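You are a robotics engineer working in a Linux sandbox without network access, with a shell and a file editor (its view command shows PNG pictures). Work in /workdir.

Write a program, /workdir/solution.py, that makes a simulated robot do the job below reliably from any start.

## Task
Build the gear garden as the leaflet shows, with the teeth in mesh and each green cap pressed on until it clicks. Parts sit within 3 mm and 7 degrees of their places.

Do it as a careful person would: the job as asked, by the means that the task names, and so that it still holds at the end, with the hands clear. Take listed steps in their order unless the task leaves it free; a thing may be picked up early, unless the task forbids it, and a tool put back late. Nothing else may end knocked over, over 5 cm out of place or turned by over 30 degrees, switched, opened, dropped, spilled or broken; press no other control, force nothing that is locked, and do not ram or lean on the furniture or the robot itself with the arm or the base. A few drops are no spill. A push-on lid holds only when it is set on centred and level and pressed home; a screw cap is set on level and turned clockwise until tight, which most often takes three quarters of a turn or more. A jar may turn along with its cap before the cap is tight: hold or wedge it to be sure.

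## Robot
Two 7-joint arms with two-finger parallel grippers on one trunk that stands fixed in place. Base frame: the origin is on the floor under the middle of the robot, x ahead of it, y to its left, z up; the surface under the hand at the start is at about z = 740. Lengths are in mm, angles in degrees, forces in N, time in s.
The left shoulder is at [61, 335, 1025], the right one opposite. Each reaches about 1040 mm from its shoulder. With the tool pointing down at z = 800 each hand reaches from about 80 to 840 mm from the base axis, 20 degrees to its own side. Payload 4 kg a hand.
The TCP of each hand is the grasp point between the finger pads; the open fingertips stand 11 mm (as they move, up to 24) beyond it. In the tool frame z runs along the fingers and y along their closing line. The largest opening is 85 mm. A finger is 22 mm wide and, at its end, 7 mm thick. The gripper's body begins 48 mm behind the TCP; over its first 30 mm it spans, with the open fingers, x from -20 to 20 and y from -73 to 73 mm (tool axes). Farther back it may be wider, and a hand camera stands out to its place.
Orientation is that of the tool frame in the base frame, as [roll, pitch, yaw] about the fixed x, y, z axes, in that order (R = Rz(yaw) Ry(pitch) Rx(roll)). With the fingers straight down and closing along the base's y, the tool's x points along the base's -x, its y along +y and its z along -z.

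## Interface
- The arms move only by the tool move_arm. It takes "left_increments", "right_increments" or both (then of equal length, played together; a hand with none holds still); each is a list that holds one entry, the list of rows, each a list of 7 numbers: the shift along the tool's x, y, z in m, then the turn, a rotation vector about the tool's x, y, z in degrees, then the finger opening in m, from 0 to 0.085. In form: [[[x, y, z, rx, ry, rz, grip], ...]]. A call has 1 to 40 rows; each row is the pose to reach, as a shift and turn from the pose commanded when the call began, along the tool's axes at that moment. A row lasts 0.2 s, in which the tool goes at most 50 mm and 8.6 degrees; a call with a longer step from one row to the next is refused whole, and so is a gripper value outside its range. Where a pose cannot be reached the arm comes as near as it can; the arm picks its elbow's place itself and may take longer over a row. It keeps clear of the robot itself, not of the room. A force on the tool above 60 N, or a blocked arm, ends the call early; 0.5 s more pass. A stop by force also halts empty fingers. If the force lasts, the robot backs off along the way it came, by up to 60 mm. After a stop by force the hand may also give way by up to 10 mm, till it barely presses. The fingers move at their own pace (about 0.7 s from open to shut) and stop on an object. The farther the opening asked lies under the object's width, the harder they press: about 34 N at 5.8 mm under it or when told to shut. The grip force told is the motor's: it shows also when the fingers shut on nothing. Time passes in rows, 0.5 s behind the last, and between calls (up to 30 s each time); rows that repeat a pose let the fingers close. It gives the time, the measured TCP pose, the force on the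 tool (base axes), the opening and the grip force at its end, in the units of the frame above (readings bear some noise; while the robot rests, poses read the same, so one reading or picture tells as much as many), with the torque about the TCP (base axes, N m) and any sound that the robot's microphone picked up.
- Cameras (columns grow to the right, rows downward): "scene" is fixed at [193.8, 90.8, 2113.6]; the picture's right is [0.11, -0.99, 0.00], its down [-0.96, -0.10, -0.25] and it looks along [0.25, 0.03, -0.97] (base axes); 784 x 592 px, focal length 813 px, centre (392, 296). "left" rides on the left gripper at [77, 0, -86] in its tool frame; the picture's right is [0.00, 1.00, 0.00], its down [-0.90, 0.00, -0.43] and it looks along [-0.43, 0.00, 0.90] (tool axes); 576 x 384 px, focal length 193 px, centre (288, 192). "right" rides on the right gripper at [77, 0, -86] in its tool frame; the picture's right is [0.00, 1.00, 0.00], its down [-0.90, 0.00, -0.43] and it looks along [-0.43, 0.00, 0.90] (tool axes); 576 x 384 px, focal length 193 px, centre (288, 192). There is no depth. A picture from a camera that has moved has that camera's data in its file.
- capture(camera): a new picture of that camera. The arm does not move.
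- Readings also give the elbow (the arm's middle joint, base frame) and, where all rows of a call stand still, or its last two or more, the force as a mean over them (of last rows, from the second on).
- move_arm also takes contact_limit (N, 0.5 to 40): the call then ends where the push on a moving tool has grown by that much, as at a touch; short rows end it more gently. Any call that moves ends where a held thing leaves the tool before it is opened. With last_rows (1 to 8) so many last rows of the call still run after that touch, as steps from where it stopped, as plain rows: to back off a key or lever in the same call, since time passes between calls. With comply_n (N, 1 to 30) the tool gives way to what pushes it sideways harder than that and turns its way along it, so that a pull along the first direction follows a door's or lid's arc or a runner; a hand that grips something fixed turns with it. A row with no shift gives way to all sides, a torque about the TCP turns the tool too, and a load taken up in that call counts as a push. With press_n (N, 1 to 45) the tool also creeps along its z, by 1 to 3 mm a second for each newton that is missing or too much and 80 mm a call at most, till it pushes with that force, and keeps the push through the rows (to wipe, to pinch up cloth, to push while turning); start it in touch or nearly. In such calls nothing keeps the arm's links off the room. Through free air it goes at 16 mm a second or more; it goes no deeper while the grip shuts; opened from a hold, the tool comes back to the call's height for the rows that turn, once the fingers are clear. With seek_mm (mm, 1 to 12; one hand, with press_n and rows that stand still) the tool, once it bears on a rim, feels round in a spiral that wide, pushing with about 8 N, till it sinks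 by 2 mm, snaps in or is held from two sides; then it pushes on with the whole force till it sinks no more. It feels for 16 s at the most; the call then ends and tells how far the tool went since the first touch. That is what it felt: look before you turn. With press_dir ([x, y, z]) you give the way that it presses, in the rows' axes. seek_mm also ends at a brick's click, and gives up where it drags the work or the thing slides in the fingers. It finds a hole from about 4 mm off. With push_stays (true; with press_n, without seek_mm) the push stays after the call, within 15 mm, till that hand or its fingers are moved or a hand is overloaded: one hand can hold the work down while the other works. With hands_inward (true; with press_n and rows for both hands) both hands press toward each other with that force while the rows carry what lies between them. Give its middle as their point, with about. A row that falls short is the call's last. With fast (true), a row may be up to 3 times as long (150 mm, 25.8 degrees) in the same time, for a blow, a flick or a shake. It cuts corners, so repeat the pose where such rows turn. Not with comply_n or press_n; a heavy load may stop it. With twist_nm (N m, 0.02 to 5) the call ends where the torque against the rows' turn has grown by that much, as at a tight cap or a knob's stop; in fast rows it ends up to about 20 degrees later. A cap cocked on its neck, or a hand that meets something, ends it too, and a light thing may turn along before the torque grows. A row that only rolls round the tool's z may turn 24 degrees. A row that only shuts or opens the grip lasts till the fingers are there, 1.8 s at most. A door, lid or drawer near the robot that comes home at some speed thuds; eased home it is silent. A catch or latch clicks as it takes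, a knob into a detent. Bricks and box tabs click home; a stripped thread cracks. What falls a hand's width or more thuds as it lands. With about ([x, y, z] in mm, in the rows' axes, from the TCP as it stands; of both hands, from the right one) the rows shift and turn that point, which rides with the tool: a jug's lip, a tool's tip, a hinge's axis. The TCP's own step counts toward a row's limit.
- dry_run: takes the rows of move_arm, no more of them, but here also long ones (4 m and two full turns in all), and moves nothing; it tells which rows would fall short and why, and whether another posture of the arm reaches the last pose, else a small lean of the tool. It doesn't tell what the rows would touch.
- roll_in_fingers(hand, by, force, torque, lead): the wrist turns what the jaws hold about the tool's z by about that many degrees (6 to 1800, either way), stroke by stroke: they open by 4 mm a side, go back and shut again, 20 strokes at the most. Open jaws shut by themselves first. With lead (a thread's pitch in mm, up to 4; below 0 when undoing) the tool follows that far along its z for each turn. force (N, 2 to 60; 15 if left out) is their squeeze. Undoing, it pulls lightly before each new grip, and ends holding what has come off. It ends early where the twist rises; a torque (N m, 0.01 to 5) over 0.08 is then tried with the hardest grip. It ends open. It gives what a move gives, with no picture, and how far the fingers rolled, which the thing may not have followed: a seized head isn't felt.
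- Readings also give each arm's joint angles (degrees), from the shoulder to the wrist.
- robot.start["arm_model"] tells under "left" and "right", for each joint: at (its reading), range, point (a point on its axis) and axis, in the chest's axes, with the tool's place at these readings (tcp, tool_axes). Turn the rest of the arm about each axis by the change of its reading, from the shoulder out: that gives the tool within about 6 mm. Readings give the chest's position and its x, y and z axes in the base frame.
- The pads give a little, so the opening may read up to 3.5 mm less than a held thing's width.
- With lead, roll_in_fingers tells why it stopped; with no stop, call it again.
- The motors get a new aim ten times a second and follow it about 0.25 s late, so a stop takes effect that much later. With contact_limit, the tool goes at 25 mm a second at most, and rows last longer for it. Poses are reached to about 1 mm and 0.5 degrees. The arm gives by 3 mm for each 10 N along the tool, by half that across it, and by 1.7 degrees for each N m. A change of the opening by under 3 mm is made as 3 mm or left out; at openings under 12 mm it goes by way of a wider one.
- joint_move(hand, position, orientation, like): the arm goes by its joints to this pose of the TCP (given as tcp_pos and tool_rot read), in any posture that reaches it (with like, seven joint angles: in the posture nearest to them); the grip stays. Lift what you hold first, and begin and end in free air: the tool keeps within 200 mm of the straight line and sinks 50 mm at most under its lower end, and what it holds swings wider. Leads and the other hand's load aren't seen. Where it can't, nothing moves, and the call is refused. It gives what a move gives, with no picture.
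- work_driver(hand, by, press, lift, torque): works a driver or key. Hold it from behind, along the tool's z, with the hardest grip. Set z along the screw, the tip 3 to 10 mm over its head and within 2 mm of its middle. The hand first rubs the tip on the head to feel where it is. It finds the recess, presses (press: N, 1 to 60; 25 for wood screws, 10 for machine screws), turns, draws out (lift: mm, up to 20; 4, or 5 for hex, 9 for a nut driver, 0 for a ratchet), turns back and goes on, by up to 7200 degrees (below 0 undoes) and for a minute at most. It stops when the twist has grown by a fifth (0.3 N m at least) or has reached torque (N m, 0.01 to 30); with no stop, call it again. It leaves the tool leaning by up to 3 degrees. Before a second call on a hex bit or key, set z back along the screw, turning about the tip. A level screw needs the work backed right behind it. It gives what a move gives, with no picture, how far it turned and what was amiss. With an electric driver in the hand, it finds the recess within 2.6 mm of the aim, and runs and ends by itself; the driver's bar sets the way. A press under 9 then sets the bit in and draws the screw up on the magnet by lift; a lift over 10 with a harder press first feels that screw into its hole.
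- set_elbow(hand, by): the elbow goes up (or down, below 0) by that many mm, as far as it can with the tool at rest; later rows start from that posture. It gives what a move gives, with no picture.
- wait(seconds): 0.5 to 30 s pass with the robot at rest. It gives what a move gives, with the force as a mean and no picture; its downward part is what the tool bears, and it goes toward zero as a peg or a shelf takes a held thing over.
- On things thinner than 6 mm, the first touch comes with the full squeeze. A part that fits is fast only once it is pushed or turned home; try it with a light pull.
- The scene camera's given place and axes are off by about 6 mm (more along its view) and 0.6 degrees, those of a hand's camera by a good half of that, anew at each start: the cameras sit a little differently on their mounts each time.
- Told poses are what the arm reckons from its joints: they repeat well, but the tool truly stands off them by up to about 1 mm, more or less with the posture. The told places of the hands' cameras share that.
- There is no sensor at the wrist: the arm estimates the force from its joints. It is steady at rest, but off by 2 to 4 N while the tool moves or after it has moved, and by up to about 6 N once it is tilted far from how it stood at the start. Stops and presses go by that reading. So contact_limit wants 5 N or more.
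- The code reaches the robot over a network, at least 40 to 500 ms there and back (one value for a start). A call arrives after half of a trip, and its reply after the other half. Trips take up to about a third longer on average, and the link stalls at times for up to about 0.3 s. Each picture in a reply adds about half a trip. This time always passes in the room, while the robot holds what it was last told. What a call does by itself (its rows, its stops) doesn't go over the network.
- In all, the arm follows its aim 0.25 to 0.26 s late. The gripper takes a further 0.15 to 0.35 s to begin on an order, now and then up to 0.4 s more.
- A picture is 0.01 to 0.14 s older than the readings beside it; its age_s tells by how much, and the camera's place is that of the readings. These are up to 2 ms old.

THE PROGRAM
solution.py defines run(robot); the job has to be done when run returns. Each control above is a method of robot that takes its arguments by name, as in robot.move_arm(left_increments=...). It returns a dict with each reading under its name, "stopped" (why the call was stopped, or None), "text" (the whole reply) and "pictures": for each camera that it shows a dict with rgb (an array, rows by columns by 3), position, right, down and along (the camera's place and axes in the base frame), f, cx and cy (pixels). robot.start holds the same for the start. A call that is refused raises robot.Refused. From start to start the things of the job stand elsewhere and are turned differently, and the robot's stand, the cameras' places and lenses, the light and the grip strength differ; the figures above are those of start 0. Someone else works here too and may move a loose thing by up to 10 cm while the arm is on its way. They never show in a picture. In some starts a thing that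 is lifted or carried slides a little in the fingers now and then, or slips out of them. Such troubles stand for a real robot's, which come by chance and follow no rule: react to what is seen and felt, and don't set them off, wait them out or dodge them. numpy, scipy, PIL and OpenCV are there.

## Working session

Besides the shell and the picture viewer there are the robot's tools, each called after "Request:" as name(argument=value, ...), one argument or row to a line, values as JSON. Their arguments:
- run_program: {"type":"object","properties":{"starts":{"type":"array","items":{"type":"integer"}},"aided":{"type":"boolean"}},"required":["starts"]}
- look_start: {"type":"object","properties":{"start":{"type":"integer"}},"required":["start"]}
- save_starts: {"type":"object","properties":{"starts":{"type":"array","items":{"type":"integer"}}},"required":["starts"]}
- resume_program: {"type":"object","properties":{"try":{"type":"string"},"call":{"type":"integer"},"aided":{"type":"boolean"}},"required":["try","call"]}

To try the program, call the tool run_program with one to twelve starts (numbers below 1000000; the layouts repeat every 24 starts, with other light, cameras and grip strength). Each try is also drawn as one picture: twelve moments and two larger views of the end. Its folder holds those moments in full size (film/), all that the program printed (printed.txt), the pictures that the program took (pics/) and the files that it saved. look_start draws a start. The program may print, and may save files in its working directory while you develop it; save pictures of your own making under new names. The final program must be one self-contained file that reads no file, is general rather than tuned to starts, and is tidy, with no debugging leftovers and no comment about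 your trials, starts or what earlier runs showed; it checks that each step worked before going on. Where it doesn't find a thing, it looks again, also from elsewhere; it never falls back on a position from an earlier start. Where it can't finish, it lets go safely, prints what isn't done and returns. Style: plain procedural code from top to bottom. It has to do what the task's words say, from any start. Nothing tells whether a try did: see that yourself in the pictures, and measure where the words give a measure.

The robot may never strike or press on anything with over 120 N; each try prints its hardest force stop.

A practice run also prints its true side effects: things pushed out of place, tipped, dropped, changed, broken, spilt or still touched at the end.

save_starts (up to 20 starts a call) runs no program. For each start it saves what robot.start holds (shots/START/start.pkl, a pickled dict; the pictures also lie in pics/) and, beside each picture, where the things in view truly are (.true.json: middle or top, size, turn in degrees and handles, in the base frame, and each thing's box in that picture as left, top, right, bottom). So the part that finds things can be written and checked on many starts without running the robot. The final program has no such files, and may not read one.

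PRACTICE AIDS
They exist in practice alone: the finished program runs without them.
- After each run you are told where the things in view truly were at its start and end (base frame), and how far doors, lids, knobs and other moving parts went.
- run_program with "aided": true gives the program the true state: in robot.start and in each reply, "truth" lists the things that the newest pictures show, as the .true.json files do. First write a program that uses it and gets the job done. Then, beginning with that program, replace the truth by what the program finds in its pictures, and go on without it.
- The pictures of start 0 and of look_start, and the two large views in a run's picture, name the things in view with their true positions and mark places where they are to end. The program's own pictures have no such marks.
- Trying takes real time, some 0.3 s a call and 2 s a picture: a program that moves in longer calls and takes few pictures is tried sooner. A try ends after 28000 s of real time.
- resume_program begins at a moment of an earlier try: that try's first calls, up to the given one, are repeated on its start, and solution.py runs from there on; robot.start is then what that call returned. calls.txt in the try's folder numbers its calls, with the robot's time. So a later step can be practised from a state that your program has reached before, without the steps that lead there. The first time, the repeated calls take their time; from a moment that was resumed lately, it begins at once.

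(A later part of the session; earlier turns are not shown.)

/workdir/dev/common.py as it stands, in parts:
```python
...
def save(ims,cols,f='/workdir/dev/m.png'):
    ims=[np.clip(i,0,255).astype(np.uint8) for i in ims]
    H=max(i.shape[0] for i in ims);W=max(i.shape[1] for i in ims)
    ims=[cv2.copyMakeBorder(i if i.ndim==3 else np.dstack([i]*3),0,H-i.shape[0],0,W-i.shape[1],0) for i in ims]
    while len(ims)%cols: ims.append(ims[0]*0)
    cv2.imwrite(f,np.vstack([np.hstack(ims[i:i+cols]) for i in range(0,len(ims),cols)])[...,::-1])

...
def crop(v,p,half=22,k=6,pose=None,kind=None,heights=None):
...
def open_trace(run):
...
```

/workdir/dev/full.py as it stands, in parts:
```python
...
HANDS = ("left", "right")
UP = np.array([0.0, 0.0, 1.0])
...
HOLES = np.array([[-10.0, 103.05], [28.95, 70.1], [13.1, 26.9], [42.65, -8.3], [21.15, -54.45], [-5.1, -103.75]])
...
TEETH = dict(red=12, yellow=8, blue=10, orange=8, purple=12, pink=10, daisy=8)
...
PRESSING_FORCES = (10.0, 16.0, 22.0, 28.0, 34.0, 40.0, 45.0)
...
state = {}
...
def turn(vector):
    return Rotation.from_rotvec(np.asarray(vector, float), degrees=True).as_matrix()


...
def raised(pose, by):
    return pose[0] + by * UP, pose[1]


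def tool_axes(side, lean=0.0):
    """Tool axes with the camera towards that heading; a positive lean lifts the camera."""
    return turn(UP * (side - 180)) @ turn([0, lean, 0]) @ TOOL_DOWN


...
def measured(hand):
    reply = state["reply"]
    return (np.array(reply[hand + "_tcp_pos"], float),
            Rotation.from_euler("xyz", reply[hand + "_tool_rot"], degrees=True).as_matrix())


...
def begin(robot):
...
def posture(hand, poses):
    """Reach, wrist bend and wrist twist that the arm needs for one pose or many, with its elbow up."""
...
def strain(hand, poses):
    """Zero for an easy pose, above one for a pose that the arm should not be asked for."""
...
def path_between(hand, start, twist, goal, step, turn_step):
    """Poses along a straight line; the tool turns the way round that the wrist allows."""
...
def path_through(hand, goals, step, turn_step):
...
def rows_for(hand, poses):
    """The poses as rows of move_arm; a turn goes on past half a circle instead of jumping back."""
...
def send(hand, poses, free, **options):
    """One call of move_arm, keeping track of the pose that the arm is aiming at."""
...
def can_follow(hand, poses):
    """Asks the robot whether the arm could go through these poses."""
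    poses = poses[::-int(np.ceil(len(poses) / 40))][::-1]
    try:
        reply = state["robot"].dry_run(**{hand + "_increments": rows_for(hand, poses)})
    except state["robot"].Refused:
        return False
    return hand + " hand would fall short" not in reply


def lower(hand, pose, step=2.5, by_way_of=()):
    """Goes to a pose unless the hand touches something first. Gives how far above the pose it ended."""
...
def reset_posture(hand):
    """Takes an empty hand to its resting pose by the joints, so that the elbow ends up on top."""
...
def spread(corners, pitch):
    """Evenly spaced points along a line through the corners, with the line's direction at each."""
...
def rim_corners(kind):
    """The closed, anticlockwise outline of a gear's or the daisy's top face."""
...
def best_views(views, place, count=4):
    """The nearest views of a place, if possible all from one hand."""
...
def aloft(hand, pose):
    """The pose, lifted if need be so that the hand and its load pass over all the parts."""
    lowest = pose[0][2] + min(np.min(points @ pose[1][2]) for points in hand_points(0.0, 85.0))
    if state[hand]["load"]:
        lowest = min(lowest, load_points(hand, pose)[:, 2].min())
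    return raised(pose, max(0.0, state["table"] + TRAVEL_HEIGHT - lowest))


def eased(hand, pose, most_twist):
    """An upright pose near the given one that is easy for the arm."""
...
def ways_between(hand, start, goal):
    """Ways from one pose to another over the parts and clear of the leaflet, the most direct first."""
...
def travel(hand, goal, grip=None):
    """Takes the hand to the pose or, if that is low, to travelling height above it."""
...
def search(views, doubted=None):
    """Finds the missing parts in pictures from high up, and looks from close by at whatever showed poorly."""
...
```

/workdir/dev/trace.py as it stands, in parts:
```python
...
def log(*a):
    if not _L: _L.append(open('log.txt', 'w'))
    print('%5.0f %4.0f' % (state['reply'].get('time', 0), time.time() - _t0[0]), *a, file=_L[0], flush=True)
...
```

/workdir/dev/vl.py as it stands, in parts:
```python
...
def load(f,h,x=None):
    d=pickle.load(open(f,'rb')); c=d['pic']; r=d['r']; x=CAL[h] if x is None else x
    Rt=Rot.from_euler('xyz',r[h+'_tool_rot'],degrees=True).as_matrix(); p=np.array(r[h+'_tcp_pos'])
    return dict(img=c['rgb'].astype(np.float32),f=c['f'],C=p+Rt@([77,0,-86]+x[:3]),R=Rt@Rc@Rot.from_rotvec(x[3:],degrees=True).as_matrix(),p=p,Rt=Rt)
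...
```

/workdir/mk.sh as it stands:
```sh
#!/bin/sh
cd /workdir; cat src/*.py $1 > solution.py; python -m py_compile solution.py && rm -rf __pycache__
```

View /workdir/dev/m.png

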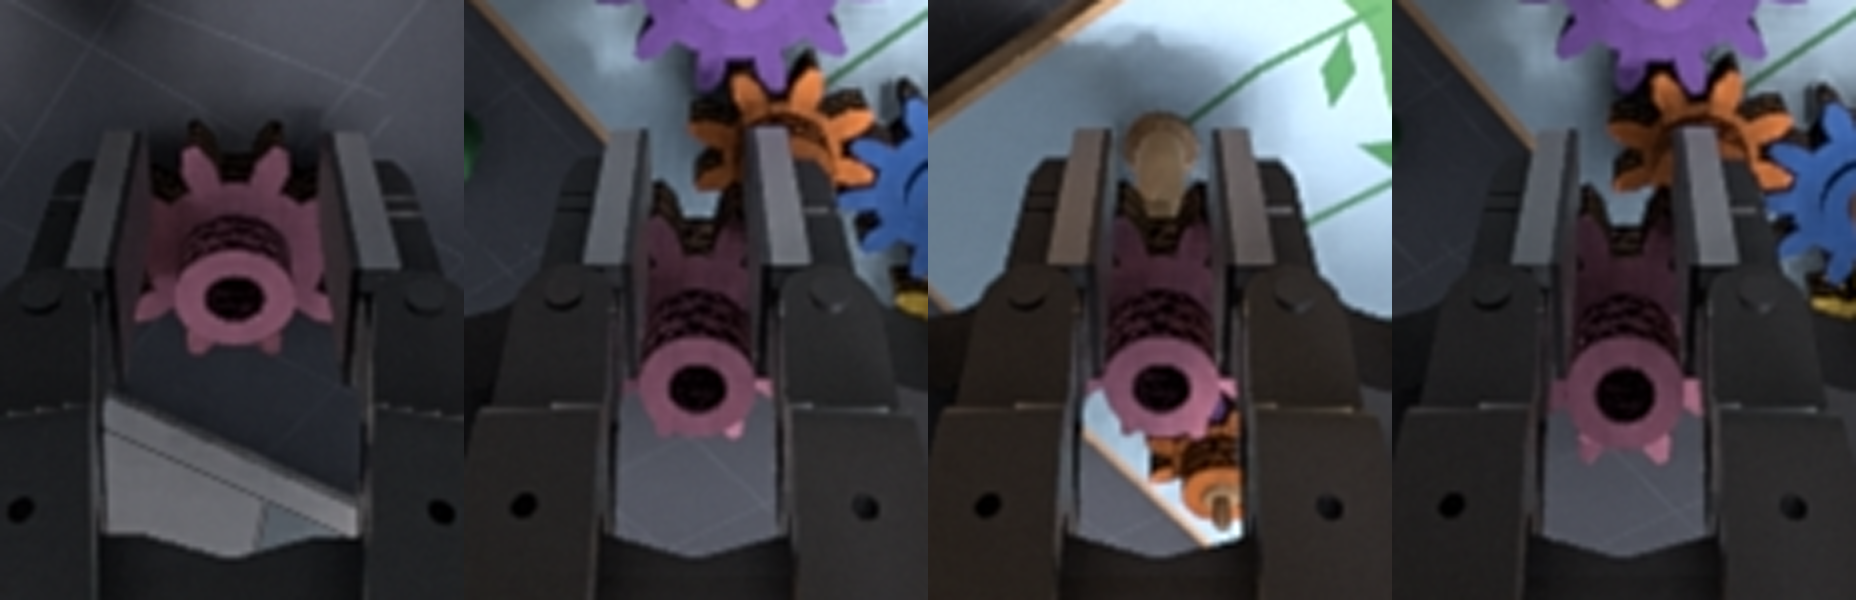

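```bash
cd /workdir && python - <<'E'
import glob,re
for f in sorted(glob.glob('runs/*/log.txt')):
    cur=None;out=[]
    for l in open(f):
        m=re.search(r'PLAN (\w+)',l)
        if m: cur=m.group(1); out.append([cur])
        m=re.search(r'lower short (\S+)',l)
        if m and out: out[-1].append(float(m.group(1)))
    print(f.split('/')[1],' '.join('%s%s'%(o[0][:3],o[1:] if len(o)>2 else '') for o in out if o[0] not in('axle','cap')))
E
cat > dev/t49.py <<'E'
from common import *
from matplotlib.path import Path
E
cd dev; cat > t49.py <<'E'
from common import *
def window(a,b,extra=0):
    d=2.5*(TEETH[a]+TEETH[b])+extra; res=[]
    for ph in np.linspace(0,360/TEETH[a],9)[:-1]:
        A=(rim_corners(a)@turn(UP*ph).T)[:,:2].astype(np.float32)
        yaw=180+(180-ph*TEETH[a])/TEETH[b]; ok=[]
        for e in np.arange(-12,12,.25):
            B=(spread(rim_corners(b),.3)[0]@turn(UP*(yaw+e)).T)[:,:2]+[d,0]; B=B[B[:,0]<d-10]
            if all(cv2.pointPolygonTest(A,(float(p[0]),float(p[1])),False)<0 for p in B): ok.append(e)
        res.append((min(ok),max(ok)) if ok else None)
    return res
for a,b in (('blue','yellow'),('yellow','red'),('orange','purple'),('purple','pink')): print(a,b,window(a,b))
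print(np.linalg.norm(np.diff(HOLES,axis=0),axis=1))
E
timeout 300 python t49.py
```

```text
007_start10 
007_start9 
008_start14 
008_start19 
008_start2 
008_start23 
008_start4 
008_start9 
009_start6 
010_start6 
011_start11 
011_start6 
012_start11 
012_start6 
013_start6 
014_start6 blu[0.0, -0.1, 0.1]
016_start0 
016_start6 blu yel red ora pur pin dai dai dai dai dai dai dai dai dai
018_start0 
018_start6 blu[22.7, 22.8, -0.4] yel red ora pur pin dai
020_start0 blu yel red ora pur pin dai
020_start10 blu[0.4, 0.2, -0.4] yel red ora ora[-0.2, -0.6] pur pin dai
020_start19 
020_start3 blu[-1.0, -0.2] yel red ora pur pin[19.1, -0.4] dai
020_start4 blu yel yel yel yel yel yel yel yel yel yel
020_start9 blu yel red ora pur pin[-0.1, -0.9] dai
023_start24 blu yel red ora pur pin pin[-1.0, -0.1] dai
023_start27 blu yel red ora ora pur pin dai
023_start28 blu yel red ora pur pin dai
023_start33 blu yel red ora pur pin dai
023_start34 blu yel yel red ora pur pur pin dai
023_start43 
027_start29 blu yel red ora pur pin dai
027_start38 blu yel red ora pur pin dai
027_start42 blu yel[34.1, -0.1] red ora ora
027_start48 blu yel red ora pur
027_start57 blu blu yel red ora ora pur pin[12.5, 12.5, 12.5, 12.4, 11.5, 8.7, 8.5, -0.1] dai[-0.1, 0.1]
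027_start67 
blue yellow [(np.float64(-4.25), np.float64(4.25)), (np.float64(-4.0), np.float64(3.75)), (np.float64(-4.0), np.float64(3.25)), (np.float64(-4.5), np.float64(3.75)), (np.float64(-4.5), np.float64(4.5)), (np.float64(-3.75), np.float64(4.5)), (np.float64(-3.25), np.float64(4.0)), (np.float64(-3.75), np.float64(4.25))]
yellow red [(np.float64(-3.0), np.float64(3.0)), (np.float64(-2.75), np.float64(3.0)), (np.float64(-2.75), np.float64(2.5)), (np.float64(-2.75), np.float64(2.25)), (np.float64(-2.5), np.float64(2.5)), (np.float64(-2.25), np.float64(2.75)), (np.float64(-2.5), np.float64(2.75)), (np.float64(-3.0), np.float64(2.75))]
orange purple [(np.float64(-3.0), np.float64(3.0)), (np.float64(-2.75), np.float64(3.0)), (np.float64(-2.75), np.float64(2.5)), (np.float64(-2.75), np.float64(2.25)), (np.float64(-2.5), np.float64(2.5)), (np.float64(-2.25), np.float64(2.75)), (np.float64(-2.5), np.float64(2.75)), (np.float64(-3.0), np.float64(2.75))]
purple pink [(np.float64(-3.5), np.float64(3.5)), (np.float64(-3.25), np.float64(3.5)), (np.float64(-3.25), np.float64(3.0)), (np.float64(-3.5), np.float64(3.5)), (np.float64(-3.75), np.float64(3.75)), (np.float64(-3.5), np.float64(3.5)), (np.float64(-3.0), np.float64(3.25)), (np.float64(-3.5), np.float64(3.25))]
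[51.02 46.02 45.96 50.91 55.85]
```

```bash
cd /workdir && grep -n "cap\|press\|TROUBLE\|lower short" runs/027_start29/log.txt | grep -v "found\|find_parts" | tail -62 | cut -c1-210; grep -c "offset None" runs/02[0-7]*/log.txt | grep -v ":0"
```

```text
175:  953  955 PLAN cap right cost 5.5 pick [ 469.5 -279.6  770. ] lean 5v side -89 open 30.0 | place [ 426.  -218.   771.6] lean 5v side -0 None  w 20.0
177:  975  972    in hand #159 19.5 cap [ 426.2 -218.2  837.6] t90 h-0 | moved [-0.6  0.  -0.1] [0.  0.1 0. ] 
178:  986  985    lower short -0.4 xy [0.4 0.1] F [ 0.2 -0.4  0.7]
179:  995  993    refit #162 True 0.69 cap [ 428.3 -218.4  749.2] t90 h-0
181:  995  994 PLAN cap right cost 8.4 pick [ 441.5 -218.5  767.5] lean 20v side -0 open 30.0 | place [372.2  59.5 768.8] lean 54^ side -60 None  w 20.0
183: 1013 1010    in hand #164 19.5 cap [378.9  48.4 837.6] t15 h-62 | moved [-1.2 -0.   0.2] [0.  1.2 0.5] 
184: 1024 1021    lower short -0.5 xy [ 0.1 -0.2] F [-0.1 -0.4  2. ]
185: 1035 1030    refit #167 True 0.71 cap [ 746.2 -169.5  757.9] t0 h128 err [0.2 0.5 0.9] t0
187: 1035 1032 PLAN cap right cost 2.1 pick [ 744.2 -170.1  778. ] lean 5^ side 18 open 30.0 | place [588.   61.3 830.5] lean 5^ side 20 5  w 20.0
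189: 1052 1046    in hand #169 20.1 cap [535.4  42.1 835.5] t1 h16 err [-0.6  0.1 -0.5] t0 | moved [-0.5  0.   0.7] [-0.  -1.4  0. ] 
191: 1058 1054    lower short -0.3 xy [ 0.3 -0.1] F [ 0.4 -0.4  0.8]
192: 1066 1062    refit #172 True 0.86 cap [589.8  62.1 809.6] t0 h143 err [-0.2  0.1 -0.4] t0
194: 1071 1067    refit #174 True 0.76 cap [ 651.2 -152.8  758.2] t0 h175 err [0.2 0.2 1.2] t0
196: 1071 1068 PLAN cap right cost 2.3 pick [ 649.2 -153.4  778.4] lean 5^ side 15 open 30.0 | place [614.6 110.1 830.5] lean 5^ side 40 4  w 20.0
198: 1088 1082    in hand #176 19.5 cap [570.6  74.3 834.3] t2 h36 err [-1.4  0.3 -0.7] t0 | moved [-0.2 -0.   1.1] [ 0.  -1.7  0. ] 
200: 1095 1092    lower short -0.4 xy [0.1 0.2] F [-1.3 -0.2  0.2]
201: 1103 1100    refit #179 True 0.85 cap [616.2 111.5 809.9] t0 h-140 err [ 0.2  0.5 -0.1] t0
203: 1109 1106    refit #181 True 0.70 cap [703.8 -85.8 756.7] t0 h120
205: 1109 1107 PLAN cap right cost 3.2 pick [701.2 -87.9 778.1] lean 15^ side 40 open 30.0 | place [635.1 155.5 831.7] lean 15^ side 40 3  w 20.0
207: 1126 1121    in hand #183 20.1 cap [609.6 134.7 835.1] t0 h94 | moved [0.2 0.  0.3] [ 0.  -0.3  0.1] 
209: 1132 1129    lower short -0.5 xy [0.3 0. ] F [-0.4 -1.4 -0.5]
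210: 1140 1138    refit #186 True 0.78 cap [637.3 158.2 809.6] t0 h85
212: 1154 1148    refit #188 True 0.67 cap [629.  -72.9 757.5] t0 h-69 err [1.  1.1 0.5] t0
214: 1154 1149 PLAN cap left cost 2.0 pick [627.  -72.2 777.6] lean 5^ side -19 open 30.0 | place [621.7 236.5 829.9] lean 5^ side -10 1  w 20.0
216: 1171 1164    in hand #190 20.1 cap [553.  213.  835.3] t1 h-24 err [ 0.   1.  -0.7] t0 | moved [-0.4 -0.   0.6] [ 0.  -1.4  0. ] 
218: 1177 1173    lower short -0.2 xy [-0.4  0.3] F [ 0.2 -0.9  1.1]
219: 1184 1182    refit #193 True 0.70 cap [609.1 193.9 809.8] t0 h-142 err [ 0.1  0.9 -0.2] t0
221: 1201 1196    refit #195 True 0.75 cap [771.8 -37.8 757.6] t0 h-130 err [-0.2  1.2  0.6] t0
223: 1201 1201 PLAN cap right cost 5.3 pick [767.5 -36.3 779.1] lean 30v side 160 open 30.0 | place [584.8 264.2 831.9] lean 30v side -90 0  w 20.0
225: 1226 1223    in hand #197 20.1 cap [564.8 313.8 834.9] t1 h107 err [-0.2  0.8 -0.1] t0 | moved [-0.6  0.   0.4] [ 0.   0.7 -0. ] 
227: 1233 1233    lower short -0.6 xy [0.3 0.1] F [-0.3  0.7 -1.3]
228: 1240 1242    refit #200 True 0.72 cap [585.2 268.1 810. ] t0 h-94 err [0.2 0.1 0. ] t0
230: 1257 1253    refit #202 True 0.76 cap [378.1  50.  749.1] t0 h-3
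232: 1257 1254 PLAN cap left cost 2.0 pick [378.1  50.  768.4] lean 0v side -3 open 30.0 | place [623.8 236.2 829. ] lean 0v side -10 1  w 20.0
234: 1275 1269    in hand #204 20.1 cap [545.2 249.5 834.3] t1 h-15 | moved [ 0.1 -0.   1.1] [-0. -1. -0.] 
236: 1283 1278    lower short 0.1 xy [-0.1 -0.5] F [-1.  -1.   2.6]
237: 1290 1286    refit #207 True 0.76 cap [624.3 236.4 810. ] t0 h99
239: 1297 1292    lower short 1.3 xy [0.1 0.1] F [-0.7 -0.3  3.4]
240: 1302 1311    send left {'press_n': 22.0} [593.9  60.5 840.2] F [-3.1  0.3 21.4] gap 0.0  ['heard: snap']
241: 1311 1326    lower short 1.5 xy [ 0.6 -0.6] F [-0.2 -1.6  1.6]
242: 1315 1338    send left {'press_n': 16.0} [619.5 110.  840.1] F [-1.5 -0.6 15.1] gap 0.0  ['heard: snap']
244: 1322 1347    lower short 1.6 xy [-0.2 -0.6] F [ 0.7 -0.1  3.6]
245: 1339 1401 TROUBLE in move the left hand fell short of its goal
246: 1352 1414    lower short 1.4 xy [ 0.5 -0.1] F [ 0.5 -0.1  4. ]
247: 1357 1432    send left {'press_n': 22.0} [610.7 191.8 840.2] F [-1.5  0.4 21.8] gap 0.0  ['heard: snap']
248: 1366 1445    lower short 1.5 xy [0.2 0.1] F [1.1 0.4 4.6]
249: 1371 1463    send left {'press_n': 22.0} [627.  235.3 840.2] F [-1.8  0.4 21.7] gap 0.0  ['heard: snap']
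250: 1380 1476    lower short 1.6 xy [0.1 0. ] F [-1.2 -1.2  3.5]
251: 1383 1489    send left {'press_n': 16.0} [586.2 268.4 840.3] F [-2.2 -0.9 15.1] gap 0.0  ['heard: snap']
252: 1391 1498    lower short 1.6 xy [-0.1 -0.2] F [ 0.6 -0.2  3.9]
253: 1408 1549 TROUBLE in move the left hand fell short of its goal
254: 1425 1565    refit #211 True 0.67 cap [625.  236.7 808.9] t0 h-33
256: 1449 1585    lower short 1.4 xy [0.5 0.1] F [-0.9 -1.4  3.5]
257: 1466 1631 TROUBLE in move the left hand fell short of its goal
258: 1479 1641    lower short 1.5 xy [0.2 0.4] F [ 0.1 -0.2  4.5]
259: 1497 1689 TROUBLE in move the left hand fell short of its goal
260: 1514 1704    refit #223 True 0.69 cap [625.5 236.4 808.3] t0 h-142
262: 1537 1726    lower short 1.5 xy [ 0.5 -0.4] F [-0.8 -0.5  3.6]
263: 1555 1783 TROUBLE in move the left hand fell short of its goal
264: 1569 1797    lower short 1.5 xy [ 0.5 -0.1] F [-2.2  1.7  3.2]
265: 1586 1849 TROUBLE in move the left hand fell short of its goal
266: 1603 1866    refit #235 True 0.67 cap [626.1 236.  808.2] t0 h-162
runs/020_start3/log.txt:1
runs/020_start4/log.txt:1
runs/023_start34/log.txt:1
runs/027_start38/log.txt:1
runs/027_start48/log.txt:1
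runs/027_start57/log.txt:1
```

```bash
cd /workdir && ls runs/027_start29; sed -n 1,3p runs/027_start29/calls.txt | cut -c1-300; awk '$0 ~ /13[1-4][0-9]\.[0-9]/' runs/027_start29/calls.txt | cut -c1-260 | head -40; cat > dev/t48.py <<'E'
from t47 import *
V=open_trace('027_start29')
for n in (186,207,210,211,214,215,216,217,226,227,228,len(V)-1): print(n,V[n]['time'],[(t['name'][:6],t['centre'],t['tilt']) for t in V[n]['truth'] if abs(t['centre'][1]-157)<6 and abs(t['centre'][0]-638)<8 or 'board' in t['name']])
c=np.array([638,157,805.])
save([crop(v,c,half=32,k=6) for n in (186,214,226) for v in best_views(V[n-1:n+4],c,2)],3)
E
cd dev && rm -f m.png && timeout 200 python t48.py
```

```text
calls.txt
film
film.png
log.txt
pics
printed.txt
solution.py
trace.pkl
1 7.2 s joint_move
2 14.3 s joint_move
3 14.7 s dry_run
763 1310.9 s move_arm
764 1312.7 s move_arm
765 1314.6 s move_arm
766 1316.1 s move_arm
767 1317.4 s move_arm
768 1319.0 s move_arm
769 1321.5 s move_arm
770 1323.4 s move_arm
771 1325.3 s move_arm
772 1327.2 s move_arm
773 1329.1 s move_arm
774 1330.9 s move_arm
775 1332.8 s move_arm
776 1334.7 s move_arm
777 1336.2 s move_arm
778 1337.4 s move_arm
779 1338.7 s move_arm
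780 1340.2 s move_arm
781 1340.6 s dry_run
782 1343.9 s move_arm
783 1345.3 s joint_move
784 1345.8 s dry_run
785 1348.9 s move_arm
186 1139.8 [('orange', [638.0, 157.0, 787.0], 0), ('wooden', [638.0, 158.0, 783.0], 0)]
207 1290.5 [('orange', [638.0, 157.0, 787.0], 0)]
210 1423.1 [('orange', [638.0, 158.0, 787.0], 0)]
211 1425.3 [('orange', [638.0, 158.0, 787.0], 0)]
214 1432.2 [('orange', [638.0, 158.0, 787.0], 0)]
215 1434.5 [('orange', [638.0, 158.0, 787.0], 0)]
216 1436.7 [('orange', [638.0, 158.0, 787.0], 0)]
217 1439.1 [('orange', [638.0, 158.0, 787.0], 0)]
226 1520.6 [('orange', [638.0, 157.0, 787.0], 0)]
227 1522.8 [('orange', [638.0, 157.0, 787.0], 0)]
228 1525.0 [('orange', [638.0, 157.0, 787.0], 0)]
243 1621.4 [('orange', [638.0, 158.0, 787.0], 0)]
```

View /workdir/dev/m.png

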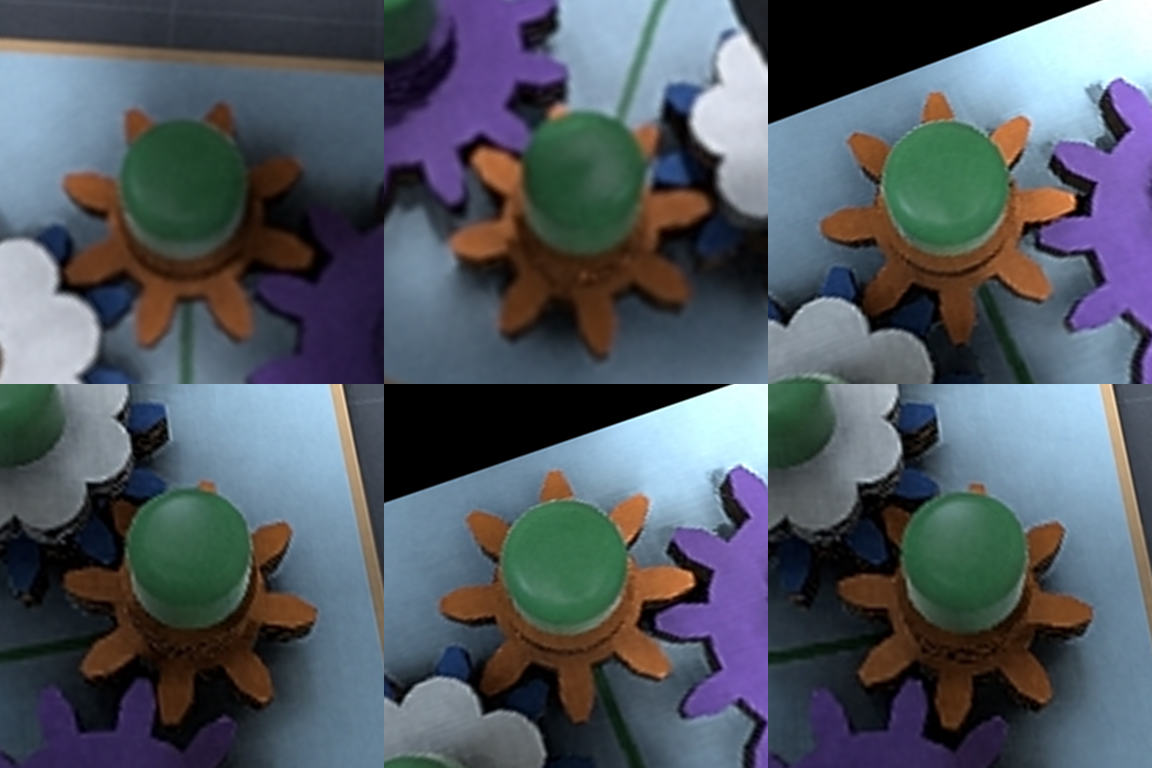

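```bash
cd /workdir && sed -n 241,246p runs/027_start29/log.txt | cut -c1-260; grep -h "heard" runs/02[0-7]*/log.txt | sed 's/.*send \(left\|right\) //; s/\[[-0-9 .]*\]//g; s/gap [0-9.]*//' | cut -c1-150 | sort | uniq -c | sort -rn | head -30
```

```text
 1311 1326    lower short 1.5 xy [ 0.6 -0.6] F [-0.2 -1.6  1.6]
 1315 1338    send left {'press_n': 16.0} [619.5 110.  840.1] F [-1.5 -0.6 15.1] gap 0.0  ['heard: snap']
 1322 1347    send left {'contact_limit': 5.5} [638.  157.3 842. ] F [ 0.7 -0.1  3.6] gap 0.0 stopped in row 8 (left hand): the force on the tool changed by as much as was asked; the commanded pose now li ['heard: snap']
 1322 1347    lower short 1.6 xy [-0.2 -0.6] F [ 0.7 -0.1  3.6]
 1339 1401 TROUBLE in move the left hand fell short of its goal
 1352 1414    lower short 1.4 xy [ 0.5 -0.1] F [ 0.5 -0.1  4. ]
     44 {'press_n': 16.0}  F    ['heard: snap']
     19 {'press_n': 22.0}  F    ['heard: snap']
      1 {}  F   stopped in row 3 (left hand): the held thing left the tool; the commanded pose is now the measured one ['heard: crack']
      1 {}  F   stopped in row 15 (right hand): the held thing left the tool; the commanded pose is now the measured one ['heard: thud']
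      1 {'contact_limit': 5.5}  F   stopped in row 8 (left hand): the force on the tool changed by as much as was asked; the commanded pose now li ['heard: sn
```

```bash
cd /workdir && grep -h "cannot follow" runs/02[0-7]*/log.txt | cut -c12-100 | sed 's/\.[0-9]*//g' | sort | uniq -c | sort -rn | head -30; grep -n "TROUBLE\|PLAN\|cannot" runs/027_start67/log.txt | cut -c1-200 | sed -n 1,24p
cat > dev/exp5.py <<'E'


def run(robot):
    begin(robot)
    np.set_printoptions(precision=1, suppress=True, linewidth=250)
    state.update(table=740.0, board=(np.array([595, 165, 771.]), np.eye(3)))
    print(robot.start["arm_model"]["left"]["range"], robot.start["arm_model"]["right"]["range"])
    for hand in HANDS: reset_posture(hand)
    for hand, p, lean, side in (("left", [318, -187, 848], 64, 34), ("left", [332, -110, 848], 64, 16), ("right", [300, 314, 853], 46, 1)):
        goal = np.array(p, float), tool_axes(side, lean)
        print(hand, p, np.round(posture(hand, goal)), strain(hand, goal), 'wrist', goal[0] - 309 * goal[1][:, 2])
        way = next(ways_between(hand, state[hand]["aim"], goal))
        print(robot.dry_run(**{hand + "_increments": rows_for(hand, way)})[:700])
    hand = "left"
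    pose = np.array([660, 280, 771 + 24.2]), tool_axes(0)
    travel(hand, pose, grip=0.0)
    lower(hand, raised(pose, -3), 1.5)
    for force in PRESSING_FORCES:
        r = send(hand, [state[hand]["aim"]] * 5, False, press_n=force)
        print(force, measured(hand)[0], r["left_force"], r["left_tool_rot"])
    print(r["text"][:900])
    goal = raised(state[hand]["aim"], 60)
    for _ in range(4):
        r = send(hand, path_through(hand, [goal], 20, 8) + [goal], True)
        print(goal[0], measured(hand)[0], r["left_force"], r["left_tool_rot"], r["stopped"], r["text"][:200])
        state[hand].update(aim=measured(hand), trust=0)
E
./mk.sh dev/exp5.py
```

```text
     16    cannot follow left [ 317 -186  847] lean 64^ side 34
     12    cannot follow left [ 347 -134  847] lean 65^ side 30
      4    cannot follow right [299 314 853 ] lean 46^ side 1
      4    cannot follow left [ 317 -175  851] lean 50^ side 29
      2    cannot follow left [460 520 999] lean 0v side 0
      1    cannot follow left [ 395 -205  769] lean 54^ side 20
      1    cannot follow left [ 395 -205   857] lean 54^ side 20
26:  169  274 PLAN axle left cost 7.6 pick [ 484.6 -138.   781.8] lean 14^ side 16 open 17.8 | place [444.7  36.5 767.8] lean 5v side -30 None  w 7.8
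29:  188  289 TROUBLE in put_down there is no way to set the axle down
34:  222  341 PLAN axle left cost 9.8 pick [ 477.  -140.2  781.8] lean 39v side -156 open 17.8 | place [407.   73.1 769.2] lean 5v side -60 None  w 7.8
42:  272  374 PLAN axle left cost 7.4 pick [ 428.  -156.2  765.2] lean 56^ side 50 open 21.8 | place [593.1 233.9 802.7] lean 40v side 60 0  w 11.8
45:  285  382 TROUBLE in move the left hand was stopped: stopped in row 5 (left hand): the held thing left the tool; the commanded pose is now the measured one
58:  328  431    cannot follow left [ 317.8 -175.4  851.4] lean 50^ side 29
59:  328  431    cannot follow left [ 317.8 -175.4  851.4] lean 50^ side 29
60:  328  432    cannot follow left [ 317.8 -175.4  851.4] lean 50^ side 29
61:  328  432    cannot follow left [ 317.8 -175.4  851.4] lean 50^ side 29
62:  328  432 TROUBLE in travel the left hand has no way to its goal
63:  353  444 TROUBLE in move the left hand fell short of its goal
68:  457  553 PLAN axle right cost 3.9 pick [583.  -41.2 784.8] lean 26v side 89 open 21.8 | place [624.1 169.8 803.1] lean 40^ side 90 1  w 11.8
77:  498  590 PLAN axle right cost 7.3 pick [428.6  32.9 767.2] lean 30v side -61 open 21.8 | place [615.6 122.1 796. ] lean 70^ side 110 2  w 11.8
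86:  540  631 PLAN axle right cost 1.7 pick [740.8 -85.3 794.1] lean 10^ side 54 open 21.8 | place [613.   58.3 803.3] lean 10^ side 40 4  w 11.8
95:  576  662 PLAN axle right cost 0.8 pick [426.4 -56.1 784.6] lean 0v side 40 open 21.8 | place [590.   11.7 801.8] lean 0v side 40 5  w 11.8
104:  614  698 PLAN axle right cost 3.6 pick [760.5  21.2 795.3] lean 35^ side -17 open 21.8 | place [571.1 218.5 803.6] lean 35^ side -0 0  w 11.8
117:  677  747 TROUBLE in move the left hand fell short of its goal
118:  677  747    cannot follow left [460.7 520.3 999.8] lean 0v side 0
119:  677  747    cannot follow left [460.7 520.3 999.8] lean 0v side 0
120:  687  754    cannot follow left [ 317.8 -186.6  847.8] lean 64^ side 34
121:  687  754    cannot follow left [ 317.8 -186.6  847.8] lean 64^ side 34
122:  687  755    cannot follow left [ 317.8 -186.6  847.8] lean 64^ side 34
123:  687  756    cannot follow left [ 317.8 -186.6  847.8] lean 64^ side 34
124:  687  756 TROUBLE in travel the left hand has no way to its goal
```

Request:
run_program(
  starts=[0],
)

```text
start 0: the program crashed; ended at 14 s after 3 calls; force stops 0; side effects: none; picture: runs/028_start0/film.png
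truly, at the start (base frame, mm): wooden axle middle [415.0, -84.0, 748.0], turned 11.0 degrees; red gear middle [631.0, 475.0, 770.0], turned -90.0 degrees; wooden axle middle [441.0, -70.0, 748.0], turned 175.0 degrees; yellow gear middle [638.0, 364.0, 761.0], turned 35.0 degrees; wooden axle middle [525.0, -5.0, 774.0], turned 16.0 degrees; blue gear middle [464.0, 420.0, 756.0], turned 54.0 degrees; wooden axle middle [704.0, -128.0, 774.0], turned -110.0 degrees; orange gear middle [366.0, 160.0, 752.0], turned -141.0 degrees; wooden axle middle [485.0, -193.0, 774.0], turned 83.0 degrees; purple gear middle [763.0, 398.0, 761.0], turned 103.0 degrees; wooden axle middle [628.0, -105.0, 757.0], turned 54.0 degrees; pink gear middle [773.0, 232.0, 761.0], turned -117.0 degrees; daisy disc middle [763.0, -95.0, 765.0], turned -90.0 degrees; axle cap middle [713.0, 37.0, 757.0], turned -146.0 degrees; axle cap middle [690.0, -59.0, 757.0], turned -36.0 degrees; axle cap middle [750.0, 53.0, 757.0], turned -85.0 degrees
truly, at the end (base frame, mm): wooden axle middle [415.0, -84.0, 748.0], turned 11.0 degrees; red gear middle [631.0, 475.0, 770.0], turned -90.0 degrees; wooden axle middle [441.0, -70.0, 748.0], turned 175.0 degrees; yellow gear middle [638.0, 364.0, 761.0], turned 35.0 degrees; wooden axle middle [525.0, -5.0, 774.0], turned 16.0 degrees; blue gear middle [464.0, 420.0, 756.0], turned 54.0 degrees; wooden axle middle [704.0, -128.0, 774.0], turned -110.0 degrees; orange gear middle [366.0, 160.0, 752.0], turned -141.0 degrees; wooden axle middle [485.0, -193.0, 774.0], turned 83.0 degrees; purple gear middle [763.0, 398.0, 761.0], turned 103.0 degrees; wooden axle middle [628.0, -105.0, 757.0], turned 54.0 degrees; pink gear middle [773.0, 232.0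, 761.0], turned -117.0 degrees; daisy disc middle [763.0, -95.0, 765.0], turned -90.0 degrees; axle cap middle [713.0, 37.0, 757.0], turned -146.0 degrees; axle cap middle [690.0, -59.0, 757.0], turned -36.0 degrees; axle cap middle [750.0, 53.0, 757.0], turned -85.0 degrees
[[-175.0, 175.0], [-126.0, 126.0], [-175.0, 175.0], [2.0, 145.0], [-175.0, 175.0], [-117.0, 117.0], [-175.0, 175.0]] [[-175.0, 175.0], [-126.0, 126.0], [-175.0, 175.0], [2.0, 145.0], [-175.0, 175.0], [-117.0, 117.0], [-175.0, 175.0]]
left [318, -187, 848] [ 679.  101. -131.] 0.5278048898577374 wrist [  87.8 -342.3  983.5]
Traceback (most recent call last):
  File "solution.py", line 2030, in run
    print(robot.dry_run(**{hand + "_increments": rows_for(hand, way)})[:700])
          ~~~~~~~~~~~~~~~~~~~~~~~~~~~~~~~~~~~~~~~~~~~~~~~~~~~~~~~~~~~~^^^^^^
KeyError: slice(None, 700, None)
```

```bash
cd /workdir && cat > dev/exp5.py <<'E'


def run(robot):
    import pickle
    begin(robot)
    np.set_printoptions(precision=1, suppress=True, linewidth=250)
    state.update(table=740.0, board=(np.array([595, 165, 771.]), np.eye(3)))
    for hand in HANDS: reset_posture(hand)
    rng = np.random.default_rng(1); out = []
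    while len(out) < 1100:
        hand = HANDS[len(out) % 2]
        goal = np.array([rng.uniform(280, 820), rng.uniform(-350, 650), rng.uniform(770, 860)]), tool_axes(rng.uniform(-180, 180), rng.uniform(-50, 72) if len(out) % 4 < 2 else rng.uniform(-20, 25))
        s = strain(hand, goal); wrist = goal[0] - 309 * goal[1][:, 2]; reach, bend, twist = posture(hand, goal)
        if s > 1.55 or reach > 724 or (s < 0.6 and wrist[0] > 300): continue
        start, top = state[hand]["aim"], raised(aloft(hand, goal), 15)
        way = [start]
        for stop in (eased(hand, goal, 120), top):
            way += [aloft(hand, p) for p in path_between(hand, way[-1], posture(hand, way[-1])[2], stop, 40.0, 7.5)[0]]
        poses = way[1:] + [goal] * 2
        poses = poses[::-int(np.ceil(len(poses) / 40))][::-1]
        try: text = robot.dry_run(**{hand + "_increments": rows_for(hand, poses)})["text"]
        except robot.Refused as e: text = "refused " + str(e)
        out.append(dict(hand=hand, goal=goal, strain=s, wrist=wrist, reach=reach, bend=bend, twist=twist, text=text, n=len(poses)))
    pickle.dump(out, open("reach.pkl", "wb"))
    hand = "left"
    pose = np.array([660, 280, 771 + 24.2]), tool_axes(0)
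    travel(hand, pose, grip=0.0)
    lower(hand, raised(pose, -3), 1.5)
    for force in PRESSING_FORCES:
        r = send(hand, [state[hand]["aim"]] * 5, False, press_n=force)
        print(force, measured(hand)[0], r["left_force"], r["left_tool_rot"])
    goal = raised(state[hand]["aim"], 60)
    for _ in range(4):
        r = send(hand, path_through(hand, [goal], 20, 8) + [goal], True)
        print(goal[0], measured(hand)[0], r["left_force"], r["left_tool_rot"], r["stopped"])
        state[hand].update(aim=measured(hand), trust=0)
E
./mk.sh dev/exp5.py
```

```text
(no output)
```

Request:
run_program(
  starts=[0],
)

```text
start 0: the program ran to its end; ended at 115 s after 1117 calls; force stops 0; side effects: none; picture: runs/029_start0/film.png
truly, at the start (base frame, mm): wooden axle middle [415.0, -84.0, 748.0], turned 11.0 degrees; red gear middle [631.0, 475.0, 770.0], turned -90.0 degrees; wooden axle middle [441.0, -70.0, 748.0], turned 175.0 degrees; yellow gear middle [638.0, 364.0, 761.0], turned 35.0 degrees; wooden axle middle [525.0, -5.0, 774.0], turned 16.0 degrees; blue gear middle [464.0, 420.0, 756.0], turned 54.0 degrees; wooden axle middle [704.0, -128.0, 774.0], turned -110.0 degrees; orange gear middle [366.0, 160.0, 752.0], turned -141.0 degrees; wooden axle middle [485.0, -193.0, 774.0], turned 83.0 degrees; purple gear middle [763.0, 398.0, 761.0], turned 103.0 degrees; wooden axle middle [628.0, -105.0, 757.0], turned 54.0 degrees; pink gear middle [773.0, 232.0, 761.0], turned -117.0 degrees; daisy disc middle [763.0, -95.0, 765.0], turned -90.0 degrees; axle cap middle [713.0, 37.0, 757.0], turned -146.0 degrees; axle cap middle [690.0, -59.0, 757.0], turned -36.0 degrees; axle cap middle [750.0, 53.0, 757.0], turned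 -85.0 degrees
truly, at the end (base frame, mm): wooden axle middle [415.0, -84.0, 748.0], turned 11.0 degrees; red gear middle [631.0, 475.0, 770.0], turned -90.0 degrees; wooden axle middle [441.0, -70.0, 748.0], turned 175.0 degrees; yellow gear middle [638.0, 364.0, 761.0], turned 35.0 degrees; wooden axle middle [525.0, -5.0, 774.0], turned 16.0 degrees; blue gear middle [464.0, 420.0, 756.0], turned 54.0 degrees; wooden axle middle [704.0, -128.0, 774.0], turned -110.0 degrees; orange gear middle [366.0, 160.0, 752.0], turned -141.0 degrees; wooden axle middle [485.0, -193.0, 774.0], turned 83.0 degrees; wooden axle middle [628.0, -105.0, 757.0], turned 54.0 degrees; pink gear middle [773.0, 232.0, 761.0], turned -117.0 degrees; daisy disc middle [763.0, -95.0, 765.0], turned -90.0 degrees; axle cap middle [713.0, 37.0, 757.0], turned -146.0 degrees; axle cap middle [690.0, -59.0, 757.0], turned -36.0 degrees; axle cap middle [750.0, 53.0, 757.0], turned -85.0 degrees; axle cap middle [707.0, -184.0, 757.0], turned -30.0 degrees
10.0 [660.3 280.  794.6] [-2.8, -0.6, 10.1] [-179.9, 0.0, 0.0]
16.0 [660.3 280.  794.6] [-5.2, -0.5, 16.2] [-179.9, -0.1, 0.0]
22.0 [660.3 280.  794.5] [-7.4, 0.0, 22.2] [-179.9, -0.1, 0.0]
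28.0 [660.3 280.  794.5] [-10.2, 0.3, 28.3] [-179.8, -0.1, 0.0]
34.0 [660.3 280.  794.5] [-12.5, 0.5, 34.6] [-179.8, -0.1, 0.0]
40.0 [660.3 280.  794.5] [-15.0, 1.0, 40.6] [-179.8, -0.1, 0.0]
45.0 [660.3 280.  794.5] [-14.9, 1.0, 44.4] [-179.8, -0.2, 0.0]
[660.3 280.  854.5] [660.1 280.2 825.3] [0.3, -1.0, -1.3] [-179.9, 0.0, 0.0] None
[660.3 280.  854.5] [660.8 280.4 854. ] [0.8, -0.8, 1.4] [-179.9, 0.0, 0.0] None
[660.3 280.  854.5] [659.5 280.3 855.3] [1.2, -1.4, 0.7] [-179.8, -0.5, 0.0] None
[660.3 280.  854.5] [660.8 279.6 854.4] [0.5, -0.6, 0.3] [-179.9, 0.0, 0.0] None
```

```bash
cd /workdir/dev && cat > t50.py <<'E'
from common import *
import re
D=pickle.load(open('/workdir/runs/029_start0/reach.pkl','rb'))
from collections import Counter
bad=[d for d in D if 'fall short' in d['text'] and 'would fall short' in d['text']]
print(len(D),len(bad)); print(bad[0]['text'][:600]); print(bad[5]['text'][:600])
print(Counter(re.sub(r'[-\d.]+','#',d['text'].split('would fall short')[1].split('\n')[0])[:170] for d in bad).most_common(8))
for d in D: d['bad']='would fall short' in d['text']; d['w']=d['wrist']*[1,1 if d['hand']=='left' else -1,1]
print('strain<1 and bad:')
for d in sorted([d for d in bad if d['strain']<1],key=lambda d:d['w'][0])[:400:3]: print(d['hand'][0],d['w'].round(),'r%d b%d t%d s%.1f'%(d['reach'],d['bend'],d['twist'],d['strain']),'self' if 'itself' in d['text'] else '',end=' | ')
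E
timeout 100 python t50.py
```

```text
1100 3
right hand would fall short: row 23, 24, 25, 26 (row 23: the arm would meet the other arm; short by 8.0 mm and 4.0 degrees; no clear posture reaches the last pose from here; it does with the tool turned by [7.0, 13.0, 0.0] degrees about the base axes)Traceback (most recent call last):
  File "/workdir/dev/t50.py", line 6, in <module>
    print(len(D),len(bad)); print(bad[0]['text'][:600]); print(bad[5]['text'][:600])
                                                               ~~~^^^
IndexError: list index out of range
```

```bash
cd /workdir/dev && cat > t50.py <<'E'
from common import *
import re
D=pickle.load(open('/workdir/runs/029_start0/reach.pkl','rb'))
from collections import Counter
print(Counter(re.sub(r'[-\d.]+','#',d['text'])[:90] for d in D).most_common(8))
E
timeout 100 python t50.py
```

```text
[('every row is in reach', 1097), ('right hand would fall short: row #, #, #, # (row #: the arm would meet the other arm; shor', 1), ('left hand would fall short: row #, #, #, #, # (row #: the arm would meet the other arm; sh', 1), ('left hand would fall short: row #, #, # (row #: joint # at its end (# is at the shoulder);', 1)]
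```

```bash
cd /workdir/dev && cat > t50.py <<'E'
from common import *
D=pickle.load(open('/workdir/runs/029_start0/reach.pkl','rb'))
for d in D: d['bad']='would fall short' in d['text']; d['w']=d['wrist']*[1,1 if d['hand']=='left' else -1,1]
for d in D:
    if d['bad']: print(d['hand'],d['goal'][0],d['w'].round(),'r%d b%d t%d s%.1f'%(d['reach'],d['bend'],d['twist'],d['strain']),d['text'][:170])
A=np.array([[d['reach'],d['bend'],abs(d['twist']),d['strain'],*d['w']] for d in D])
print(np.percentile(A,[0,2,10,50,90,98,100],axis=0).round(1))
print([(a[4:].round().tolist()) for a in A if a[4]<230 and a[5]<-100])
print((A[:,2]>160).sum(),(A[:,2]>168).sum(),(A[:,1]>112).sum())
E
timeout 100 python t50.py
```

```text
right [291.88 274.91 776.45] [ 127. -358. 1024.] r695 b84 t-60 s0.2 right hand would fall short: row 23, 24, 25, 26 (row 23: the arm would meet the other arm; short by 8.0 mm and 4.0 degrees; no clear posture reaches the last pose from he
left [ 325.72 -106.32  840.82] [ 123. -302.  967.] r643 b100 t-141 s0.8 left hand would fall short: row 25, 26, 27, 28, 29 (row 25: the arm would meet the other arm; short by 0.0 mm and 3.0 degrees; no clear posture reaches the last pose from
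left [450.37 149.97 795.55] [633. -46. 950.] r691 b119 t-166 s1.4 left hand would fall short: row 23, 24, 25 (row 23: joint 6 at its end (1 is at the shoulder); short by 1.0 mm and 5.0 degrees; another posture of the arm reaches the las
[[ 261.2    0.4    0.1    0.    58.4 -366.9  880.3]
 [ 272.4    6.9    7.7    0.   173.2 -300.   935.6]
 [ 312.7   16.7   33.6    0.6  265.7 -215.2 1000. ]
 [ 510.3   50.1  137.5    1.   416.2  136.5 1096.1]
 [ 703.4   86.6  164.5    1.4  663.6  479.6 1144.7]
 [ 720.7  100.6  170.7    1.5  750.4  638.  1161.2]
 [ 723.8  119.8  171.9    1.5  775.2  772.6 1167.9]]
[[226.0, -215.0, 1066.0], [196.0, -121.0, 1062.0], [82.0, -143.0, 952.0], [222.0, -159.0, 1006.0], [215.0, -191.0, 1010.0], [184.0, -195.0, 1036.0], [213.0, -244.0, 1149.0], [207.0, -280.0, 957.0], [185.0, -236.0, 940.0], [230.0, -234.0, 1135.0], [177.0, -124.0, 1051.0], [205.0, -319.0, 1139.0], [197.0, -163.0, 936.0], [209.0, -212.0, 1023.0], [204.0, -297.0, 1063.0], [127.0, -358.0, 1024.0], [223.0, -161.0, 1015.0], [173.0, -355.0, 958.0], [123.0, -302.0, 967.0], [167.0, -212.0, 956.0], [194.0, -209.0, 1074.0], [203.0, -231.0, 1051.0], [206.0, -333.0, 1045.0], [172.0, -153.0, 1068.0], [128.0, -167.0, 1049.0], [135.0, -192.0, 1102.0], [171.0, -144.0, 944.0], [222.0, -273.0, 1076.0], [150.0, -112.0, 1062.0], [204.0, -367.0, 1103.0], [172.0, -112.0, 1040.0], [116.0, -127.0, 1066.0], [191.0, -299.0, 1074.0], [135.0, -174.0, 984.0], [205.0, -131.0, 1077.0]]
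183 57 6
```

```bash
cd /workdir && sed -n 24,66p runs/027_start67/log.txt | cut -c1-200 | grep -v "cannot follow"; sed -n 110,135p runs/027_start67/log.txt | cut -c1-200 | grep -v "cannot follow"
```

```text
  169  268    refit #37 True 0.63 axle [ 464.6 -143.9  753.8] t119 h-164 err [-0.4  0.1 -0.2] t118
  169  268 find_parts 2 views, to #37 missing {}
  169  274 PLAN axle left cost 7.6 pick [ 484.6 -138.   781.8] lean 14^ side 16 open 17.8 | place [444.7  36.5 767.8] lean 5v side -30 None  w 7.8
  183  282    grip 0.0 -> 7.7 34.5
  188  289    in hand #39 7.7 axle [419.5  50.5 829.8] t117 h150 err [-0.5  0.5 -6.2] t99 | moved [0.7 0.  6.2] [ 0.  17.3 -0.3] 
  188  289 TROUBLE in put_down there is no way to set the axle down
  202  304    lower short 0.2 xy [0.4 0. ] F [-1.4  0.8  0.4]
  211  312 inspected
  222  325    refit #41 True 0.36 axle [ 468.5 -143.9  749.7] t134 h-156 err [ 3.5  0.1 -4.3] t119
  222  331 find_parts 2 views, to #41 missing {}
  222  341 PLAN axle left cost 9.8 pick [ 477.  -140.2  781.8] lean 39v side -156 open 17.8 | place [407.   73.1 769.2] lean 5v side -60 None  w 7.8
  243  348    grip 0.0 -> 8.0 34.7
  249  354    in hand #43 8.0 axle [420.4  51.  840. ] t91 h-59 err [-0.6  1.  -2. ] t83 | moved [-0.7 -0.2 -3.6] [ 0.1  9.4 -1.1] 
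  251  357    in hand #44 8.0 axle [420.4  51.1 835.6] t98 h-60 err [-0.6  2.1 -2.4] t93 | moved [-0.2 -0.1  0.4] [0.  1.9 0.2] AGAIN
  253  359    in hand #45 8.0 axle [419.6  51.  835.3] t100 h-60 err [-1.4  2.  -2.7] t95 | moved [0. 0. 0.] [0. 0. 0.] AGAIN
  262  365    lower short 0.0 xy [-0.   0.6] F [-1.7  2.5 -1.2]
  272  373    refit #47 True 0.34 axle [ 442.3 -139.4  750.3] t96 h-130 err [ 0.3 -1.4  2.3] t99
  272  373 find_parts 2 views, to #47 missing {}
  272  374 PLAN axle left cost 7.4 pick [ 428.  -156.2  765.2] lean 56^ side 50 open 21.8 | place [593.1 233.9 802.7] lean 40v side 60 0  w 11.8
  284  381    grip 0.0 -> 12.1 34.6
  285  382    send left {} [ 427.6 -156.8  844.5] F [-3.   1.6 -0.8] gap 0.0 stopped in row 5 (left hand): the held thing left the tool; the commanded pose is now the measured one []
  285  382 TROUBLE in move the left hand was stopped: stopped in row 5 (left hand): the held thing left the tool; the commanded pose is now the measured one
  285  382    forget axle [ 441.6 -140.4  828.9] t96 h-130 None
  304  400   found 0.39 axle [425.8  39.3 751.3] t83 h-77 err [ 4.8 -8.7  3.3] t100
  304  400 find_parts 3 views, to #51 missing {}
  320  410    refit #53 False 0.39 axle [425.8  39.3 751.3] t83 h-77 err [ 4.8 -8.7  3.3] t100
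  320  410    forget axle [425.8  39.3 751.3] t83 h-77 err [ 4.8 -8.7  3.3] t100 None
  320  417   found 0.56 axle [ 433.7 -177.9  750.4] t66 h-179 err [-0.3  3.1  1.4] t100
  320  417 find_parts 2 views, to #53 missing {}
  320  417 inspected
  328  424    refit #55 False 0.56 axle [ 433.7 -177.9  750.4] t66 h-179 err [-0.3  3.1  1.4] t100
  328  424    forget axle [ 433.7 -177.9  750.4] t66 h-179 err [-0.3  3.1  1.4] t100 None
  328  428   found 0.44 axle [ 434.3 -180.3  748.8] t65 h-151 err [ 0.3  0.7 -0.2] t100
  328  428 find_parts 2 views, to #55 missing {}
  328  432 TROUBLE in travel the left hand has no way to its goal
  353  444 TROUBLE in move the left hand fell short of its goal
  409  512 find_parts 17 views, to #73 missing {}
  457  551    refit #83 True 0.73 axle [582.8 -53.5 762.2] t66 h89 err [-0.2  0.5 -0.8] t66
  457  551   found 0.38 axle [ 433.9 -176.8  760.7] t62 h-158 err [-0.1  4.2 11.7] t100
  647  723 find_parts 2 views, to #116 missing {}
  663  735    refit #118 False 0.38 axle [ 433.9 -176.8  760.7] t62 h-158 err [-0.1  4.2 11.7] t100
  663  735    forget axle [ 433.9 -176.8  760.7] t62 h-158 err [-0.1  4.2 11.7] t100 None
  663  735    refit #118 False 0.44 axle [ 434.3 -180.3  748.8] t65 h-151 err [ 0.3  0.7 -0.2] t100
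  663  735    forget axle [ 434.3 -180.3  748.8] t65 h-151 err [ 0.3  0.7 -0.2] t100 None
  663  738   found 0.60 axle [ 434.2 -180.3  747.9] t99 h-146 err [ 0.2  0.7 -1.1] t100
  663  738 find_parts 2 views, to #118 missing {}
  677  747 TROUBLE in move the left hand fell short of its goal
  687  756 TROUBLE in travel the left hand has no way to its goal
  691  760 TROUBLE in travel the left hand has no way to its goal
  694  765 TROUBLE in travel the left hand has no way to its goal
```

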